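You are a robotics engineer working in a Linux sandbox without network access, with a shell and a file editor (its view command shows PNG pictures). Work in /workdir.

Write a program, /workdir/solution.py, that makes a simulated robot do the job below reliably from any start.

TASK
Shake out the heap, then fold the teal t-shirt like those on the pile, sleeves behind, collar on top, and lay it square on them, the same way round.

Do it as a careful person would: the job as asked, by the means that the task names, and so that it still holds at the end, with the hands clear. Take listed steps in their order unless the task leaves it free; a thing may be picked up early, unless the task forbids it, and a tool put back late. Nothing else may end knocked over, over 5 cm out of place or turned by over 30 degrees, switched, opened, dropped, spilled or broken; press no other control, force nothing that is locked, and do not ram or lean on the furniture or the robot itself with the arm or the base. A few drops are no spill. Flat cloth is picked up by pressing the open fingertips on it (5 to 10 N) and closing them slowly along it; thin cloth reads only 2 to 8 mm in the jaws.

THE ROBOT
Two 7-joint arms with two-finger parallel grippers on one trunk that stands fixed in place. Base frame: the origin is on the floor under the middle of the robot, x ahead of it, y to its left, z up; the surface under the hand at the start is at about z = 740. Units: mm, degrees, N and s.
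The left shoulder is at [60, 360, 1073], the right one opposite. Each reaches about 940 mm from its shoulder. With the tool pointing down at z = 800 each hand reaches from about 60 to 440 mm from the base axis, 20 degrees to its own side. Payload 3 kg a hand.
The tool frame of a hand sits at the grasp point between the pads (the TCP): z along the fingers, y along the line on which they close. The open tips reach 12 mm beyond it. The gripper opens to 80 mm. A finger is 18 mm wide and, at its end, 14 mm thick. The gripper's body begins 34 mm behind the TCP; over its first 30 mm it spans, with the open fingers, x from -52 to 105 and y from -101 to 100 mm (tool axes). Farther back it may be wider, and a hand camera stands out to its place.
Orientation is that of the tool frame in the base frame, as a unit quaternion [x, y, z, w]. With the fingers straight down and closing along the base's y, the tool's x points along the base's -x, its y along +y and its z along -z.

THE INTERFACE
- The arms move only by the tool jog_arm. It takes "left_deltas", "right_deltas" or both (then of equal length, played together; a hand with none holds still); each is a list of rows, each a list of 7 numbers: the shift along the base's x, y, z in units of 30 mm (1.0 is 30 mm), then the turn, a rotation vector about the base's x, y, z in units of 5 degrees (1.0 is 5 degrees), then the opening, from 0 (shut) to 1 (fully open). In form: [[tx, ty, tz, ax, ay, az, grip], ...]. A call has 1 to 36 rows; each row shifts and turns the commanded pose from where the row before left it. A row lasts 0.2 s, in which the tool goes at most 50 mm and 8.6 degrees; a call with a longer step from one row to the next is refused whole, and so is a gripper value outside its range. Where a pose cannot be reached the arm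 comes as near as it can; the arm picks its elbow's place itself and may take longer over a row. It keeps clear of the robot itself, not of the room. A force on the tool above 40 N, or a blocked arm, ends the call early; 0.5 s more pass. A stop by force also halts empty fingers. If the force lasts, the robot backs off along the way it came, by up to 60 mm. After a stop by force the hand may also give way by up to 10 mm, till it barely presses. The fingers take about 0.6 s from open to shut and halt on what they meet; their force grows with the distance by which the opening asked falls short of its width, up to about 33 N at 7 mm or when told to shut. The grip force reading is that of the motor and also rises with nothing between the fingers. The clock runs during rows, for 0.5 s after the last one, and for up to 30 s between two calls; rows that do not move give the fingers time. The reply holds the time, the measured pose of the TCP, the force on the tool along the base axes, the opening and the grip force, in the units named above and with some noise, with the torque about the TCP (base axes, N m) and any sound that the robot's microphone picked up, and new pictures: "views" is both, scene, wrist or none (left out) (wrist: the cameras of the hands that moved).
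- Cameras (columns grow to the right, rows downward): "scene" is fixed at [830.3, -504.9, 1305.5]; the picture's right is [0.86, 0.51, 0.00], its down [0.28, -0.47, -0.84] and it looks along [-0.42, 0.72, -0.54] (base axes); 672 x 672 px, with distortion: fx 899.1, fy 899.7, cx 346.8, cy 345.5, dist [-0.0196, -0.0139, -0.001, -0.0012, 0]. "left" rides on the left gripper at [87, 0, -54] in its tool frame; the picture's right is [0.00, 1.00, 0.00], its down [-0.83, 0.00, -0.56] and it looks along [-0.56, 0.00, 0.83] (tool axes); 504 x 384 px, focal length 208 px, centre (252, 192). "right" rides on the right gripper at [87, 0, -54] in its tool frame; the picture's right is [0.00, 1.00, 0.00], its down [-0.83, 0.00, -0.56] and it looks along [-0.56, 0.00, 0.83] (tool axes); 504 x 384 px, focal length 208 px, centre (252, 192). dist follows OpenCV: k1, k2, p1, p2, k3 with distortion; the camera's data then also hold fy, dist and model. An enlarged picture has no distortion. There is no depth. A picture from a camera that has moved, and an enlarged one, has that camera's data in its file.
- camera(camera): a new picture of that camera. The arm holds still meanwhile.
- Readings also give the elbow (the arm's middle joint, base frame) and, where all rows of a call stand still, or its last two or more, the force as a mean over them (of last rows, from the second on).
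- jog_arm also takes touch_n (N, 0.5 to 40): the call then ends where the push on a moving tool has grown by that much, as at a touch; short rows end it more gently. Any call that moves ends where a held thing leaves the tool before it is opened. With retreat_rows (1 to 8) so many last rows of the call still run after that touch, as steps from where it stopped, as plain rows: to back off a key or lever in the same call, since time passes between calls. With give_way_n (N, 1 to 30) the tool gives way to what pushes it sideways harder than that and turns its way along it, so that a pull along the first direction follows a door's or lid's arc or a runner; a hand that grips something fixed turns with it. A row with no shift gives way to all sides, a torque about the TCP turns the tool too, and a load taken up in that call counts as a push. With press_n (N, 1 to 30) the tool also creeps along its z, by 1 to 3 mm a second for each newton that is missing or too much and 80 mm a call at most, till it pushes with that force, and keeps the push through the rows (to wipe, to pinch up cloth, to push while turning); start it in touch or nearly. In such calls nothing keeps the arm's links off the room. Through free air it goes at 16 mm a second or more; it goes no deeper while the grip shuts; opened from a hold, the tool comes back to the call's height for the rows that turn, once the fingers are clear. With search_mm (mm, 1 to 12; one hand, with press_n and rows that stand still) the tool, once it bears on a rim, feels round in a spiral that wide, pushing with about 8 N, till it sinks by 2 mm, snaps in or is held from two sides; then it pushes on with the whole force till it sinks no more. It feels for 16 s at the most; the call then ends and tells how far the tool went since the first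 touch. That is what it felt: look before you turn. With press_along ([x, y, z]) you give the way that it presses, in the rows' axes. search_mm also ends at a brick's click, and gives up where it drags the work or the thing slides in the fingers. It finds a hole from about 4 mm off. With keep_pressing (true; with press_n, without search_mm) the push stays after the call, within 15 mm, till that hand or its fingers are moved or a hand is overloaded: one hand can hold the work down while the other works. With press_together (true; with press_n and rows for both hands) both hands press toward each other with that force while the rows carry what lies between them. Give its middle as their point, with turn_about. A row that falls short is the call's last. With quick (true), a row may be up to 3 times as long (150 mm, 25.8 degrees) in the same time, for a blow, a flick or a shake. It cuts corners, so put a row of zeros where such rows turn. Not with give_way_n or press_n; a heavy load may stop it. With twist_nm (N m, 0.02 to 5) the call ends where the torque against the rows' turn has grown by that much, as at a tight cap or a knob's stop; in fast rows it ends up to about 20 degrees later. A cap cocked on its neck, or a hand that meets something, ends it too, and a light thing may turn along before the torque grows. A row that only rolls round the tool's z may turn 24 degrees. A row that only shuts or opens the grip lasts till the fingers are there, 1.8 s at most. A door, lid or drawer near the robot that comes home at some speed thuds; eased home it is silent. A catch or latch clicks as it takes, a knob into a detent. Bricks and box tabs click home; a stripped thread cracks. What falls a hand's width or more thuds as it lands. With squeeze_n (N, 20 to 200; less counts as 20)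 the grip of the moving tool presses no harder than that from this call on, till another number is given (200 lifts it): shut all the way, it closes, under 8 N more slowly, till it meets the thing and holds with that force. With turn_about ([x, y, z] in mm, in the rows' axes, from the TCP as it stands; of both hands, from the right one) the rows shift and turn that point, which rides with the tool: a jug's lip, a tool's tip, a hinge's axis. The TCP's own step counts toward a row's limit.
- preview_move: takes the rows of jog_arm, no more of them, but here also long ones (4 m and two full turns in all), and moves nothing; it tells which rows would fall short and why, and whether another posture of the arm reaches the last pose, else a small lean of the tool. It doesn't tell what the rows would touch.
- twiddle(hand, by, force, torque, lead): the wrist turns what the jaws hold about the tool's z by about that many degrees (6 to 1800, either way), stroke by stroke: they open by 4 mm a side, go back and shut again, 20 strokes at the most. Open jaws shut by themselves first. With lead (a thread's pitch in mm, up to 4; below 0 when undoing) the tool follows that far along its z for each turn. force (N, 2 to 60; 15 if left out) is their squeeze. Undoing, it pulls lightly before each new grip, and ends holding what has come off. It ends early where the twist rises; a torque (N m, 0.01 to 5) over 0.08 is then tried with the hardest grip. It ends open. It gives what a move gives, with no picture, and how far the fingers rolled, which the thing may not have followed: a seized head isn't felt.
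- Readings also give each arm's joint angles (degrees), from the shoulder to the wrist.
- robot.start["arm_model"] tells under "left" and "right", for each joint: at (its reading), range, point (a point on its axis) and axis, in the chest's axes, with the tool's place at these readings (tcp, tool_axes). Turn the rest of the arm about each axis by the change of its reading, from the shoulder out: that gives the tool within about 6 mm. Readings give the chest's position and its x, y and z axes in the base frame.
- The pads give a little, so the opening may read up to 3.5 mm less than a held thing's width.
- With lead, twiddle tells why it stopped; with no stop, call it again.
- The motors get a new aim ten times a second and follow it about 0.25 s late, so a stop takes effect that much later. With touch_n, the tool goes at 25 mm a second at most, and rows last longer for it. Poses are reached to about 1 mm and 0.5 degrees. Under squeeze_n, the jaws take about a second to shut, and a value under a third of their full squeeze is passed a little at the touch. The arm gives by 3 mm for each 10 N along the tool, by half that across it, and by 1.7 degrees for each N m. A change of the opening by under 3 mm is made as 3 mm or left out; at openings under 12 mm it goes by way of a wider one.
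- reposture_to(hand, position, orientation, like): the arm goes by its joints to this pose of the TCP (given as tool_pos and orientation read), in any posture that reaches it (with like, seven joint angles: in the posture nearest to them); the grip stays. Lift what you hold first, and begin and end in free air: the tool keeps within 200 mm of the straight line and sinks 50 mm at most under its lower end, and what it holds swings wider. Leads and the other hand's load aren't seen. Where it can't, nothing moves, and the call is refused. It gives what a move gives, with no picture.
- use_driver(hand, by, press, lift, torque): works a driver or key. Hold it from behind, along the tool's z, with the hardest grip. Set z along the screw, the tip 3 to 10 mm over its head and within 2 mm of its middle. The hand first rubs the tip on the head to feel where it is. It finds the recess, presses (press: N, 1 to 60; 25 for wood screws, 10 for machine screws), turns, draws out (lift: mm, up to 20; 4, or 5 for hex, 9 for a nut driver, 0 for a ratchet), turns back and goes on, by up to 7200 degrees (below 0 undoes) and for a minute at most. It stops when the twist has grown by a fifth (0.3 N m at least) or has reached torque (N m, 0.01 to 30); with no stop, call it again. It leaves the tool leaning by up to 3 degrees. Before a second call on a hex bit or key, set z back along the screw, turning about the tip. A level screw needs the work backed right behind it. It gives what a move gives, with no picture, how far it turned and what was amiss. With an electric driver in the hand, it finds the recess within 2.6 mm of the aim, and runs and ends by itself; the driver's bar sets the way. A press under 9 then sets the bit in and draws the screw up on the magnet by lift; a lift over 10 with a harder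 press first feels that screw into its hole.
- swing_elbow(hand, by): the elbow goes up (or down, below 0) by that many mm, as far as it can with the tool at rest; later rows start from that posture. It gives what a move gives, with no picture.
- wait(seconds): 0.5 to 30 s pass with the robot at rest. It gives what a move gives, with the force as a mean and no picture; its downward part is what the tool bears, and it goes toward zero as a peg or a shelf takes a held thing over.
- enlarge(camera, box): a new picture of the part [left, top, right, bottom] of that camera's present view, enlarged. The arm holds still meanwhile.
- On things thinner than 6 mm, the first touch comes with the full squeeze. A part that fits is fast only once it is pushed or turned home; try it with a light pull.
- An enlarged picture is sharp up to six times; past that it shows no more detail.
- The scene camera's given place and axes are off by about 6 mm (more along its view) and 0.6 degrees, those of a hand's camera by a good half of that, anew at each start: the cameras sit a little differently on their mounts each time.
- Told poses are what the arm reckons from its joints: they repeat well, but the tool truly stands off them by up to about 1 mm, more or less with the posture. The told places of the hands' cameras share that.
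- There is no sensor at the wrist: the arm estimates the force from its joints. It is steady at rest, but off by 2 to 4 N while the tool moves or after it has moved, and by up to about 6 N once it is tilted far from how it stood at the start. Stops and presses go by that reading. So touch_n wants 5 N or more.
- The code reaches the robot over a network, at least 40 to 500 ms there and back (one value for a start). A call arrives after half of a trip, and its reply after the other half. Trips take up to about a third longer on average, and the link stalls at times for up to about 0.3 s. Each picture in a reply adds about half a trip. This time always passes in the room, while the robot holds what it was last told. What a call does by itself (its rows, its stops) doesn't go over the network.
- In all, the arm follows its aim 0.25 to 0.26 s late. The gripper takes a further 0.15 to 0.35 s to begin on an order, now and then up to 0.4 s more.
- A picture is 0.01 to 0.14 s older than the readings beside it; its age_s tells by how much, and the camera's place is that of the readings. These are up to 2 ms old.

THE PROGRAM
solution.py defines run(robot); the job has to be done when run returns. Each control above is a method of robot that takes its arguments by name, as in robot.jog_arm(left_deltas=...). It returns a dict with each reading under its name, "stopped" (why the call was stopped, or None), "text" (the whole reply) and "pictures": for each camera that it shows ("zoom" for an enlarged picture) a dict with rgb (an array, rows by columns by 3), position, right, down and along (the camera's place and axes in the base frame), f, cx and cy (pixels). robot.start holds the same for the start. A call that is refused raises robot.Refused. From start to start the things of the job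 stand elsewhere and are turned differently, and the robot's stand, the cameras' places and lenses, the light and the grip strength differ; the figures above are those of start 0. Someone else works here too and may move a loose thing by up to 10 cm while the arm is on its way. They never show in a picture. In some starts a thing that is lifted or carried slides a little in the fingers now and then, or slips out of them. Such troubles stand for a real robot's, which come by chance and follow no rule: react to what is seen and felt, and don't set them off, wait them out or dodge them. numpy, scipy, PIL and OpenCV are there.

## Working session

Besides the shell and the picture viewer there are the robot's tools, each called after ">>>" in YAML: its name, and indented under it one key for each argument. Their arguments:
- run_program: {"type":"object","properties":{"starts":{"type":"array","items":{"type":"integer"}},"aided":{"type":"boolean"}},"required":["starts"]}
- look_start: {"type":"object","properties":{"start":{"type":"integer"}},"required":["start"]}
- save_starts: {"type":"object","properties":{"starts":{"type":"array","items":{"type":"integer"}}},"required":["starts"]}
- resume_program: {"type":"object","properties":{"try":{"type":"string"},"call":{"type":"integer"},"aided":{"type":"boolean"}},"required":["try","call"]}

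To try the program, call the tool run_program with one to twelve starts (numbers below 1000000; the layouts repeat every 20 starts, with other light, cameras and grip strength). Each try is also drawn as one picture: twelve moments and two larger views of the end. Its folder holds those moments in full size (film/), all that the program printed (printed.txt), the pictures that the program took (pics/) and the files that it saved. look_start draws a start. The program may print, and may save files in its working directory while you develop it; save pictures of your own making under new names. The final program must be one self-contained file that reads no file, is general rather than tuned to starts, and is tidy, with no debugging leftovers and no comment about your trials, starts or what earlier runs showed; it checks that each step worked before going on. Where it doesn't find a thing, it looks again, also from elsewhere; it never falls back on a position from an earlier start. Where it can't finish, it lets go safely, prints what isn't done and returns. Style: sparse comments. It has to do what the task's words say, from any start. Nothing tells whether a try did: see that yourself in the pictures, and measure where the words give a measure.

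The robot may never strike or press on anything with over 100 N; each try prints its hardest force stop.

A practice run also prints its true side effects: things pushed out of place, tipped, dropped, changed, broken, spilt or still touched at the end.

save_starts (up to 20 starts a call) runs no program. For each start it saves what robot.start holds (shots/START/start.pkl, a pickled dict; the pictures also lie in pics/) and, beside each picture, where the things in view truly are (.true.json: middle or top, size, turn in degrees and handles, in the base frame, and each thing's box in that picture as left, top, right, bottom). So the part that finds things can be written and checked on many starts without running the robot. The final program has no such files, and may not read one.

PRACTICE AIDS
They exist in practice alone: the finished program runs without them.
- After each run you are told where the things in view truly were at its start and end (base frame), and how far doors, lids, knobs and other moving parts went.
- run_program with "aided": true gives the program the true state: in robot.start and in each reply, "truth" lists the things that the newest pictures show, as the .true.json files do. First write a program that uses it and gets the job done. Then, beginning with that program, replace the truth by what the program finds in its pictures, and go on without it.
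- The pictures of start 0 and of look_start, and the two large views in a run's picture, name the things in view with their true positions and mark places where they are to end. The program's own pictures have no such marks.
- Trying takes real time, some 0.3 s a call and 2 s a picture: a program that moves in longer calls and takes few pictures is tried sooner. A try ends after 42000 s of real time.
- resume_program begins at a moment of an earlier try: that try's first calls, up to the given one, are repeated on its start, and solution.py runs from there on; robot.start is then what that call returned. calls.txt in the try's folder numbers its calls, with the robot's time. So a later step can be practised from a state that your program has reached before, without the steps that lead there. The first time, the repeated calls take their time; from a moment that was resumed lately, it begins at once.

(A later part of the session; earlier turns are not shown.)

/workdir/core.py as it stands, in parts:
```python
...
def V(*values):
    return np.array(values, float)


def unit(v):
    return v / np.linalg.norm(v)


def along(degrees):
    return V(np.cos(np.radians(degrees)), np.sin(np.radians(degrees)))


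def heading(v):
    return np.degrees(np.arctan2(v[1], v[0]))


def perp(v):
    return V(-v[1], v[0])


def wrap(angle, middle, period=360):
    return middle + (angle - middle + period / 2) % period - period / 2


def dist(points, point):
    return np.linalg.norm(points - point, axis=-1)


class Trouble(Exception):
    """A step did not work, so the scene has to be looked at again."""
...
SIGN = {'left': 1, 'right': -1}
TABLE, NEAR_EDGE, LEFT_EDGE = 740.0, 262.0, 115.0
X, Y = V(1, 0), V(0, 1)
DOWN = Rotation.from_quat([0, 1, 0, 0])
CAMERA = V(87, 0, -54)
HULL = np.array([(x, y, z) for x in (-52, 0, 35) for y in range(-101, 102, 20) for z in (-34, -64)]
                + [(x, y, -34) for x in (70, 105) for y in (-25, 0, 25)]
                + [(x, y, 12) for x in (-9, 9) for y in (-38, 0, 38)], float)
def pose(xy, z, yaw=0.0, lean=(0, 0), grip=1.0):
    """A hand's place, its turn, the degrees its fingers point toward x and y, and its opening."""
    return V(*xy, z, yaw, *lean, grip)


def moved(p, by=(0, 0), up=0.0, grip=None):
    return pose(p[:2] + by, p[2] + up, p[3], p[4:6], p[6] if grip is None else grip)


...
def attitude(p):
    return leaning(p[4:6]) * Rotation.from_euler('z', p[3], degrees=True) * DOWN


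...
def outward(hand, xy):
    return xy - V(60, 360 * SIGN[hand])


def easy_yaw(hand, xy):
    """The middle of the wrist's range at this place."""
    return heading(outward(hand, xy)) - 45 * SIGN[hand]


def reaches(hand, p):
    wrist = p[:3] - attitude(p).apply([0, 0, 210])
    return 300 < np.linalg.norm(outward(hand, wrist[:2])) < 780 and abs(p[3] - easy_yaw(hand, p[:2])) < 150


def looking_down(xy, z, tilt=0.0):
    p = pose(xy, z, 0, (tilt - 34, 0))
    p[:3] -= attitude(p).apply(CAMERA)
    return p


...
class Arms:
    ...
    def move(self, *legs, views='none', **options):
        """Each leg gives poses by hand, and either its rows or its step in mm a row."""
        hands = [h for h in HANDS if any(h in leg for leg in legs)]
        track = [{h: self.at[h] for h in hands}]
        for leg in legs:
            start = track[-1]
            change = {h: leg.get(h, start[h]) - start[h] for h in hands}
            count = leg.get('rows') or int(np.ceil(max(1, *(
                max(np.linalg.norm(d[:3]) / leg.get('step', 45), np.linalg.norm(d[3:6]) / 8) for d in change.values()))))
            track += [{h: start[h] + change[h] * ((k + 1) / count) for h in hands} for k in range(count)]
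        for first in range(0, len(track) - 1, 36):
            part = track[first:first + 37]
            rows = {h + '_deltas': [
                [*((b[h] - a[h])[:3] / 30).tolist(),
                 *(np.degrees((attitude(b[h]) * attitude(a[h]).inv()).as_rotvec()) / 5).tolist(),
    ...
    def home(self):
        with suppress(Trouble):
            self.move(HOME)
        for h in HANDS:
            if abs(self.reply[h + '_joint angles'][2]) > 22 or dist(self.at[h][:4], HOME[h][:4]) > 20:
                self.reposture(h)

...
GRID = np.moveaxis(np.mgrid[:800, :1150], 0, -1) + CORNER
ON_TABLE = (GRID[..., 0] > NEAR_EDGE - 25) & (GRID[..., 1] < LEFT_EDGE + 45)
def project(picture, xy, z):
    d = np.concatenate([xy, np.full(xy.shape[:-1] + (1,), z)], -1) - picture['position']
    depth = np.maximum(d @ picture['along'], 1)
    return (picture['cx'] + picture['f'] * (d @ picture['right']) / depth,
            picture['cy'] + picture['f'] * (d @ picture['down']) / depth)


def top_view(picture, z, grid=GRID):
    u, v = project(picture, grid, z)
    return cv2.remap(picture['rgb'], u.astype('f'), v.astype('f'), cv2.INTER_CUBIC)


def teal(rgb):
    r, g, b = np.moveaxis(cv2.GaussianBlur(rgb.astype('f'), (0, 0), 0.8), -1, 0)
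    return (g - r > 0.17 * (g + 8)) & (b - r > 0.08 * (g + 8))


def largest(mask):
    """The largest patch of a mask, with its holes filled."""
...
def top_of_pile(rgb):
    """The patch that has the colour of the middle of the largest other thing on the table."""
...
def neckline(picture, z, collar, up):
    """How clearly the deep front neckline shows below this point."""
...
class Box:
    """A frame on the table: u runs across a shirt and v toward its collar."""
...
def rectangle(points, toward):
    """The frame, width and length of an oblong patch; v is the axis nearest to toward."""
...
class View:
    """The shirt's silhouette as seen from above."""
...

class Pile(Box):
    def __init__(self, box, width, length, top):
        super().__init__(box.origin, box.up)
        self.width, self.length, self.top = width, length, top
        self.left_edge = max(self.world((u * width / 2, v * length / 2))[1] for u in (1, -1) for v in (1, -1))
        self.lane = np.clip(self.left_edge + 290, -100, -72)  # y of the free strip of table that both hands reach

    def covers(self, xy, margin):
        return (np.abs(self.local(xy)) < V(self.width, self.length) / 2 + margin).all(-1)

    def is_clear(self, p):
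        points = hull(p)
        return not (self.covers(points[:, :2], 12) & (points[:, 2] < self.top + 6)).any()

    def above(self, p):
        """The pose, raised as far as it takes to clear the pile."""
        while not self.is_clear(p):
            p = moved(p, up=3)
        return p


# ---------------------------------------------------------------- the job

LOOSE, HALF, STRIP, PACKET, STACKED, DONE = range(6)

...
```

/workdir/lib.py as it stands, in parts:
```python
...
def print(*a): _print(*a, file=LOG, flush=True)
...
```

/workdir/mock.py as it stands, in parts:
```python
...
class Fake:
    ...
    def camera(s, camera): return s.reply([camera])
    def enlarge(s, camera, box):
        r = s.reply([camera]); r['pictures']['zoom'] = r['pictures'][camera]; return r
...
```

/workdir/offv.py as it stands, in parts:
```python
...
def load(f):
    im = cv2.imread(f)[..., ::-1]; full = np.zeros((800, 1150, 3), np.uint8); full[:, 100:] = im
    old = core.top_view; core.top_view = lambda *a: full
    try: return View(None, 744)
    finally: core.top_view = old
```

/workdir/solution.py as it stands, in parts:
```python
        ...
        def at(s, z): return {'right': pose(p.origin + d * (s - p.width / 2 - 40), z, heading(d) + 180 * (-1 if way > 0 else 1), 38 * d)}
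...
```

View /workdir/pics/m.png

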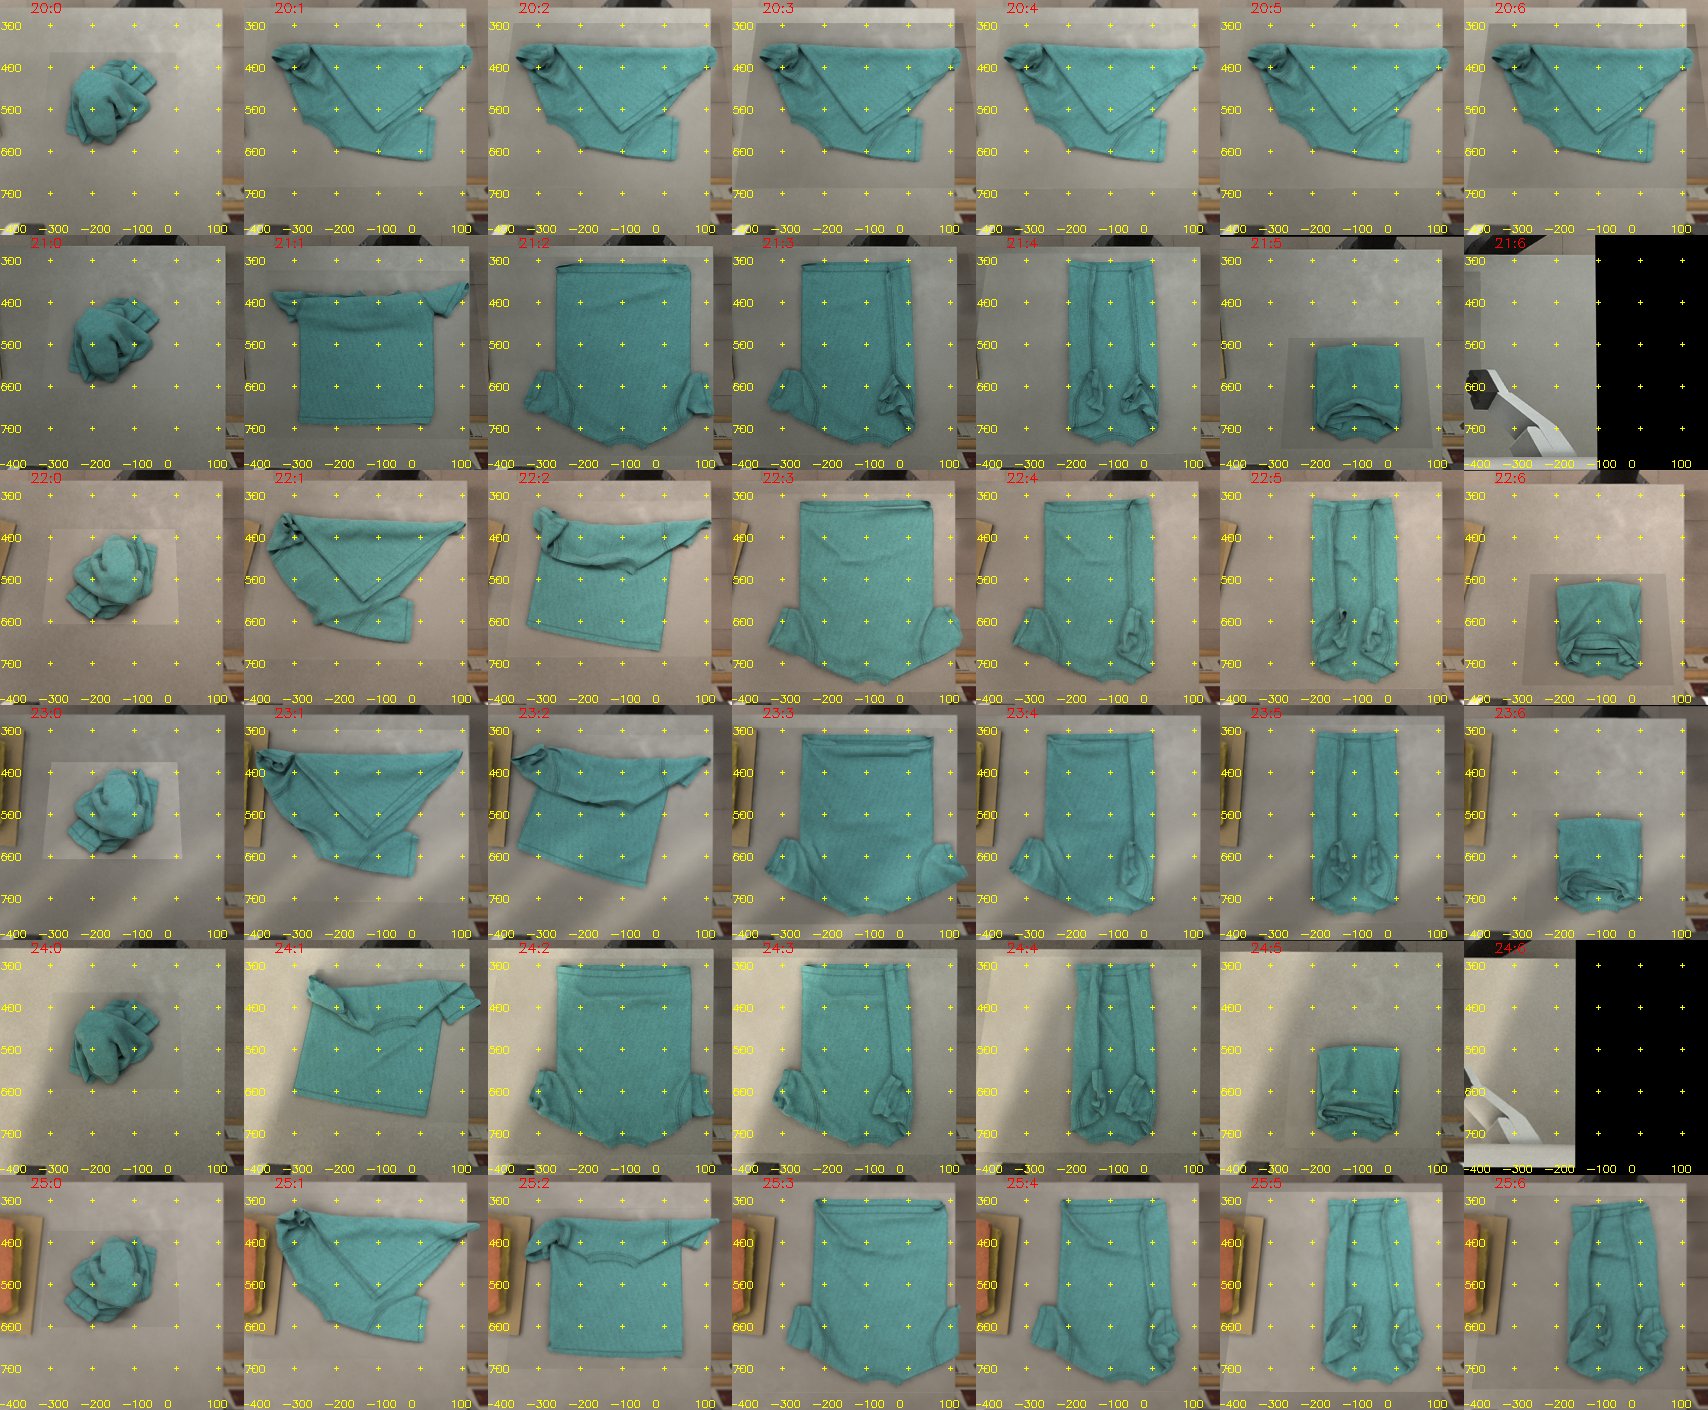

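```bash
cd /workdir && cp core.py core_v1.py && python - <<'EOF'
import re
s = open('core.py').read()
def rep(a, b, n=1):
    global s
    assert s.count(a) >= 1, a
    s = s.replace(a, b)
def block(start, end, new):
    global s
    i = s.index(start); j = s.index(end, i) if end else len(s)
    s = s[:i] + new + s[j:]

rep("TABLE, NEAR_EDGE, LEFT_EDGE = 740.0, 262.0, 115.0\n", "TABLE, NEAR_EDGE, LEFT_EDGE = 740.0, 262.0, 115.0\nLANE = -112.0  # y of the strip of table that both hands reach\n")
rep("+ [(x, y, -34) for x in (70, 105) for y in (-25, 0, 25)]", "+ [(x, y, z) for x, z in ((70, -60), (105, -40), (118, -61)) for y in (-22, 0, 22)]")
block("def reaches(hand, p):", "def looking_down", '''def extension(hand, p):
    """How far the wrist is from the shoulder."""
    fingers = attitude(p).apply([0, 0, 1])
    arm = p[:3] - 210 * fingers - (60, 360 * SIGN[hand], 1073)
    return np.linalg.norm(arm - 88 * unit(arm - fingers * (arm @ fingers)))


def reaches(hand, p):
    return 240 < extension(hand, p) < 690 and abs(p[3] - easy_yaw(hand, p[:2])) < 150


def eased(hand, p):
    """The pose, leaning as much as it takes to be reached."""
    for _ in range(15):
        excess = extension(hand, p) - np.clip(extension(hand, p), 230, 700)
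        if excess == 0:
            break
        p = pose(p[:2], p[2], p[3], p[4:6] + 2 * np.sign(excess) * unit(outward(hand, p[:2])), p[6])
    return p


''')
rep("change = {h: leg.get(h, start[h]) - start[h] for h in hands}", "change = {h: eased(h, leg[h]) - start[h] if h in leg else np.zeros(7) for h in hands}")
block("class Pile(Box):", "    def covers", '''class Pile(Box):
    def __init__(self, box, width, length, top):
        super().__init__(box.origin, box.up)
        self.width, self.length, self.top = width, length, top
        self.home = box

    def place(self, box):
        super().__init__(box.origin, box.up)

    def left_edge(self):
        return self.origin[1] + (abs(self.side[1]) * self.width + abs(self.up[1]) * self.length) / 2

    def route(self, target, direction):
        """Poses along an arc on which the pile, pushed from the side, comes close to this place and direction."""
        chord, first = target - self.origin, heading(self.up)
        turn = np.clip(wrap(direction - first, 0), *np.linalg.norm(chord) * V(-0.19, 0.19))
        square = wrap(first + turn / 2 + 90, heading(chord), 180)
        course = along(np.clip(heading(chord), square - 9, square + 9))
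        chord = course * chord[1] / course[1]
        return [Box(self.origin + t * chord - perp(chord) * np.radians(turn) * t * (1 - t) / 2, along(first + t * turn))
                for t in np.linspace(0, 1, 9)]

''')
block("LOOSE, HALF, STRIP, PACKET, STACKED, DONE", None, '''LOOSE, HALF, STRIP, PACKET, STACKED, CHECKED, DONE = range(7)
STACKING_PLACE = V(465, -372)  # where both hands reach over the pile


class Job:
    def __init__(self, robot):
        self.robot, self.arms = robot, Arms(robot)
        self.pile, self.tried = None, []
        self.stage, self.up, self.side = LOOSE, X, 1
        self.failures = self.lays = 0

    def picture(self):
        return self.robot.camera(camera='right')['pictures']['right']

    def enlarged(self, picture, points, z):
        """An enlarged picture of these points, from the right hand's present view."""
        u, v = project(picture, points, z)
        box = np.clip([u.min() - 8, v.min() - 8, u.max() + 8, v.max() + 8], 0, picture['rgb'].shape[1::-1] * 2)
        try:
            return self.robot.enlarge(camera='right', box=[int(c) for c in box])['pictures']['zoom']
        except self.robot.Refused:
            return picture

    def view(self, z):
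        picture = self.picture()
        view = View(self.enlarged(picture, View(picture, z).points, z), z)
        view.wide = picture
        return view

    def look(self, z):
        self.arms.home()
        for place in ((480, -450), (700, -250), None):
            try:
                view = self.view(z)
                if dist(view.centre, self.arms.at['right'][:2]) < 260 or place is None:
                    return view
                place = np.clip(view.centre, (440, -600), (700, -100))
            except Trouble:
                if place is None:
                    raise
            self.arms.move({'right': looking_down(place, 1220, 8)})

    def shows_front(self, view, collar, up):
        square = collar - 35 * up + 130 * np.array([X, -X, Y, -Y])
        return neckline(self.enlarged(view.wide, square, view.z), view.z, collar, up) > 0.55

    # ------------------------------------------------------------ the pile

    def sight_pile(self, z, *first):
        """The points of the pile's top shirt, which is the teal one once it is stacked."""
        for place in (*first, (480, -500), (480, -150), (650, -650)):
            for _ in range(2):
                self.arms.move({'right': looking_down(place, 1160)})
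                picture = self.picture()
                rgb = top_view(picture, z)
                points = GRID[largest(teal(rgb) & ON_TABLE) if self.stage >= STACKED else top_of_pile(rgb)]
                if len(points) < 15000:
                    break
                if dist(points.mean(0), place) < 35:
                    return points, picture
                place = points.mean(0)
        raise Trouble('the pile is not in sight')

    def find_pile(self):
        """Measures the top shirt of the pile; its height is the one at which two views agree."""
        guess = TABLE + 45
        points, picture = self.sight_pile(guess)
        self.arms.move({'right': looking_down(points.mean(0) + 100 * Y, 1160)})
        other = self.picture()
        shift = GRID[top_of_pile(top_view(other, guess))].mean(0) - points.mean(0)
        a, b = np.array(picture['position']), np.array(other['position'])
        top = a[2] - (a[2] - guess) / (1 - shift[1] / (b - a)[1])
        if not TABLE < top < TABLE + 150:
            raise Trouble('the pile could not be measured')
        points, picture = self.sight_pile(top, points.mean(0))
        zoom = self.enlarged(picture, points + 0.3 * (points - points.mean(0)), top)
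        box, width, length = rectangle(points, np.linalg.eigh(np.cov(points.T))[1][:, 1])
        up = max((box.up, -box.up), key=lambda up: neckline(zoom, top, box.origin + up * (length / 2 - 10), up))
        box, width, length = rectangle(points, up)
        self.pile = Pile(box, width + 10, length + 14, top + 8)  # its edges are rounded and its middle bulges

    def locate_pile(self):
        pile = self.pile
        points = self.sight_pile(pile.top + (12 if self.stage >= STACKED else -8), pile.origin)[0]
        return rectangle(points, pile.up)[0]

    def check_pile(self):
        """If someone has moved the pile, it belongs in its new place."""
        pile, box = self.pile, self.locate_pile()
        if dist(box.origin, pile.origin) > 25:
            pile.home = Box(pile.home.origin + box.origin - pile.origin, pile.home.up)
        pile.place(box)

    def slide_pile(self, target, direction):
        """Pushes the pile's board by its long edge with both open fingertips."""
        arms, pile = self.arms, self.pile
        route = pile.route(target, direction)
        way = np.sign(target[1] - pile.origin[1])

        def behind(box, gap, z, step):
            ahead = way * np.sign(box.side[1]) * box.side
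            place = box.origin - ahead * (pile.width / 2 + 32 + gap)
            return {'right': pose(place, z, heading(ahead) - 180 * way, 38 * ahead), 'step': step}

        arms.move(behind(pile, 38, 920, 45), behind(pile, 38, 790, 35), behind(pile, 38, TABLE + 19, 8))
        with suppress(Trouble):
            arms.move(*[behind(box, 0, TABLE + 19, 12) for box in route], touch_n=20)
        p = arms.at['right']
        pile.place(min(route, key=lambda box: dist(behind(box, 0, 0, 0)['right'][:2], p[:2])))
        back = moved(p, -25 * unit(p[4:6]), 8)
        arms.move({'right': back}, {'right': moved(back, up=200)})
        pile.place(self.locate_pile())

    def make_room(self):
        """Slides the pile off the lane, far enough for a hand to take the sleeve there."""
        if self.pile.left_edge() > -440:
            self.check_pile()
        if self.pile.left_edge() > -440:
            self.slide_pile(V(470, self.pile.origin[1] - 455 - self.pile.left_edge()), heading(self.pile.up))

    # ------------------------------------------------------------ taking hold

    def grip_pose(self, hand, point, closings, opening=40):
        """A pose on the cloth that the hand reaches and that clears the pile, or None."""
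        z = (self.pile.top if self.pile.covers(point, -10) else TABLE) + 15
        for closing in closings:
            own = heading(outward(hand, point)) - 30 * SIGN[hand]
            first = wrap(heading(closing) + 90, own, 180)
            for tilt in (0, 8, -8, 16, 24):
                for yaw in (first, first - 180 * np.sign(first - easy_yaw(hand, point))):
                    for lean in sorted((tilt, -tilt), key=lambda lean: -lean * along(yaw) @ outward(hand, point)):
                        p = pose(point, z, yaw, lean * along(yaw), opening / 80)
                        if reaches(hand, p) and self.pile.is_clear(p):
                            return p
        return None

''')
open('core_part.py', 'w').write(s)
EOF
python - <<'EOF'
import pickle
print(pickle.load(open('/workdir/piles.pkl','rb')))
EOF
grep -n 'pinch' runs/021_start21/log.txt | head -40; grep -n 'pinch' runs/021_start20/log.txt | sed -n 1,22p | cut -c1-150
```

```text
{2: ([464.0, -533.0, 779.0], -14.0), 3: ([427.0, -494.0, 779.0], -3.0), 4: ([446.0, -605.0, 779.0], -15.0), 5: ([468.0, -445.0, 779.0], -5.0), 7: ([463.0, -486.0, 779.0], -23.0), 9: ([467.0, -484.0, 779.0], -11.0), 11: ([454.0, -549.0, 779.0], 23.0), 12: ([434.0, -533.0, 779.0], 2.0), 13: ([487.0, -576.0, 779.0], 1.0), 15: ([485.0, -522.0, 779.0], -15.0), 16: ([454.0, -467.0, 779.0], -1.0), 18: ([483.0, -612.0, 779.0], -22.0), 0: ([461.0, -568.0, 779.0], 16.0), 1: ([453.0, -556.0, 779.0], 8.0), 6: ([462.0, -572.0, 779.0], 5.0), 8: ([447.0, -603.0, 779.0], 7.0), 10: ([436.0, -574.0, 779.0], -2.0)}
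14:12 hang.pinch jog_ t=14(2) |521 291 916 F3 w80.0 q-9,140 |551 -242 880 F0 w39.6 q9,136
15:13 hang.pinch jog_ t=16(33) |521 290 915 F3 w80.0 q-9,140 |551 -243 773 F2 w39.6 q6,135
16:14 hang.pinch jog_ t=18(37) |521 290 915 F3 w80.0 q-9,140 |551 -243 760 F2 w39.6 q6,134
17:15 hang.pinch jog_ t=20(70) |521 290 915 F3 w80.0 q-9,140 |550 -240 754 F6 w3.2 q6,134
24:21 shake_out.pinch jog_ t=35(42) |444 -41 880 F1 w40.0 q18,126 |454 -244 1038 F1 w3.0 q12,146
25:22 shake_out.pinch jog_ t=36(42) |443 -42 761 F1 w40.0 q12,123 |454 -244 1038 F2 w3.0 q12,146
26:23 shake_out.pinch jog_ t=37(31) |443 -42 755 F3 w40.0 q12,123 |454 -244 1038 F2 w3.0 q12,146
27:24 shake_out.pinch jog_ t=41(99) |443 -47 754 F8 w3.7 q12,122 |454 -244 1038 F2 w3.0 q12,146
39:34 spread.pinch jog_ t=65(4) |681 20 880 F1 w40.0 q29,87 |679 -276 880 F2 w40.0 q20,110
40:35 spread.pinch jog_ t=67(10) |681 18 761 F1 w40.0 q24,84 |680 -277 761 F2 w40.0 q15,108
41:36 spread.pinch jog_ t=68(29) |681 19 755 F2 w40.0 q24,83 |681 -277 754 F7 w40.2 q15,107
42:37 spread.pinch jog_ t=70(53) |670 18 755 F9 w2.8 q24,87 |670 -277 754 F6 w3.0 q15,110
57:50 fold_side.pinch jog_ t=103(2) |644 107 880 F1 w39.6 q8,108 |326 55 817 F1 w40.2 q11,138
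58:51 fold_side.pinch jog_ t=105(17) |644 107 761 F1 w39.6 q6,105 |327 55 760 F2 w40.2 q8,136
59:52 fold_side.pinch jog_ t=106(27) |644 107 756 F5 w39.6 q6,105 |326 55 755 F2 w40.2 q7,136
60:53 fold_side.pinch jog_ t=108(48) |645 93 756 F8 w2.3 q6,104 |326 39 755 F8 w2.5 q7,138
69:61 fold_side.pinch jog_ t=130(3) |322 -245 818 F1 w40.0 q10,101 |626 -296 880 F2 w39.8 q-1,123
70:62 fold_side.pinch jog_ t=132(9) |324 -245 761 F2 w40.0 q9,99 |627 -296 761 F2 w39.8 q-0,121
71:63 fold_side.pinch jog_ t=133(23) |324 -244 757 F1 w40.0 q9,99 |627 -296 755 F7 w39.8 q-0,120
72:64 fold_side.pinch jog_ t=135(66) |325 -228 755 F8 w2.5 q9,103 |627 -282 755 F7 w3.9 q-0,120
81:72 fold_length.pinch jog_ t=155(2) |316 -26 880 F1 w49.9 q16,150 |317 -173 880 F1 w49.5 q-2,174
82:73 fold_length.pinch jog_ t=157(9) |316 -27 766 F1 w49.9 q16,147 |316 -172 766 F2 w49.5 q-9,157
83:74 fold_length.pinch jog_ t=158(25) |316 -28 759 F1 w49.9 q16,146 |317 -170 759 F2 w49.2 q-9,156
84:75 fold_length.pinch jog_ t=160(57) |339 -29 758 F7 w3.0 q15,143 |339 -169 758 F10 w7.4 q-10,154
95:85 stack.pinch jog_ t=180(1) |560 299 1080 F1 w80.0 q-2,126 |511 -94 883 F1 w60.0 q8,139
96:86 stack.pinch jog_ t=181(1) |560 300 1080 F1 w80.0 q-2,126 |511 -94 776 F2 w60.0 q-2,135
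97:87 stack.pinch jog_ t=183(10) |560 300 1079 F2 w80.0 q-2,126 |514 -94 762 F2 w60.0 q-3,134
98:88 stack.pinch jog_ t=185(68) |560 300 1080 F2 w80.0 q-2,126 |543 -93 760 F4 w4.8 q0,129
14:12 hang.pinch jog_ t=19(2) |521 291 916 F1 w79.9 q-8,140 |544 -248 879 F3 w38.9 q8,138
15:13 hang.pinch jog_ t=21(26) |521 291 915 F1 w79.9 q-8,140 |544 -247 774 F2 w38.9 q5,136
16:14 hang.pinch jog_ t=23(44) |521 291 915 F1 w79.9 q-8,140 |544 -248 762 F2 w38.9 q5,135
17:15 hang.pinch jog_ t=26(69) |521 291 915 F1 w79.9 q-8,140 |543 -244 755 F7 w2.2 q4,135
24:21 shake_out.pinch jog_ t=41(34) |484 -9 880 F1 w40.1 q17,124 |440 -245 1062 F4 w2.2 q11,146
25:22 shake_out.pinch jog_ t=42(31) |484 -9 761 F1 w40.1 q12,122 |440 -245 1062 F4 w2.2 q11,146
26:23 shake_out.pinch jog_ t=44(23) |485 -9 755 F6 w39.8 q11,122 |440 -245 1062 F4 w2.2 q11,146
27:24 shake_out.pinch jog_ t=47(70) |485 -13 755 F6 w4.3 q12,121 |440 -245 1062 F4 w2.2 q11,146
37:33 spread.pinch jog_ t=72(5) |606 15 880 F1 w39.8 q33,104 |371 -335 880 F1 w40.1 q2,172
38:34 spread.pinch jog_ t=75(8) |607 14 767 F1 w39.8 q26,102 |368 -337 767 F1 w40.1 q-1,169
39:35 spread.pinch jog_ t=77(24) |607 14 756 F2 w39.8 q26,101 |368 -337 756 F2 w40.1 q-1,168
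40:36 spread.pinch jog_ t=81(95) |606 12 755 F3 w10.3 q25,101 |370 -335 752 F3 w11.8 q-1,167 STOPPED stopped in row 5 (right hand): the force on the t
49:43 spread.pinch jog_ t=97(5) |608 15 880 F1 w39.6 q32,104 |367 -334 880 F1 w39.6 q2,172 stops so far: 1, the hardest at 56 N
50:44 spread.pinch jog_ t=100(13) |608 15 767 F1 w39.6 q26,101 |368 -336 767 F0 w39.6 q2,169 stops so far: 1, the hardest at 56 N
51:45 spread.pinch jog_ t=102(28) |608 15 755 F4 w39.6 q26,101 |368 -335 761 F2 w39.6 q2,168 stops so far: 1, the hardest at 56 N
52:46 spread.pinch jog_ t=105(84) |607 12 755 F8 w3.8 q25,100 |370 -332 752 F7 w0.0 q2,167 stops so far: 1, the hardest at 56 N
61:53 spread.pinch jog_ t=121(5) |611 15 879 F1 w39.8 q32,103 |368 -336 879 F2 w40.1 q-4,172 stops so far: 1, the hardest at 56 N
62:54 spread.pinch jog_ t=124(22) |610 14 767 F0 w39.8 q26,101 |368 -336 767 F3 w40.1 q3,169 stops so far: 1, the hardest at 56 N
63:55 spread.pinch jog_ t=126(28) |609 14 758 F1 w39.8 q25,101 |368 -336 763 F3 w40.1 q3,168 stops so far: 1, the hardest at 56 N
64:56 spread.pinch jog_ t=129(61) |610 12 755 F2 w10.1 q25,100 |369 -334 753 F2 w17.0 q4,167 STOPPED stopped in row 5 (right hand): the force on the t
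73:63 spread.pinch jog_ t=145(5) |612 14 881 F2 w40.1 q32,103 |368 -337 881 F3 w40.1 q-12,172 stops so far: 2, the hardest at 56 N
74:64 spread.pinch jog_ t=147(10) |612 14 766 F2 w40.1 q26,100 |369 -336 766 F1 w40.1 q3,168 stops so far: 2, the hardest at 56 N
```

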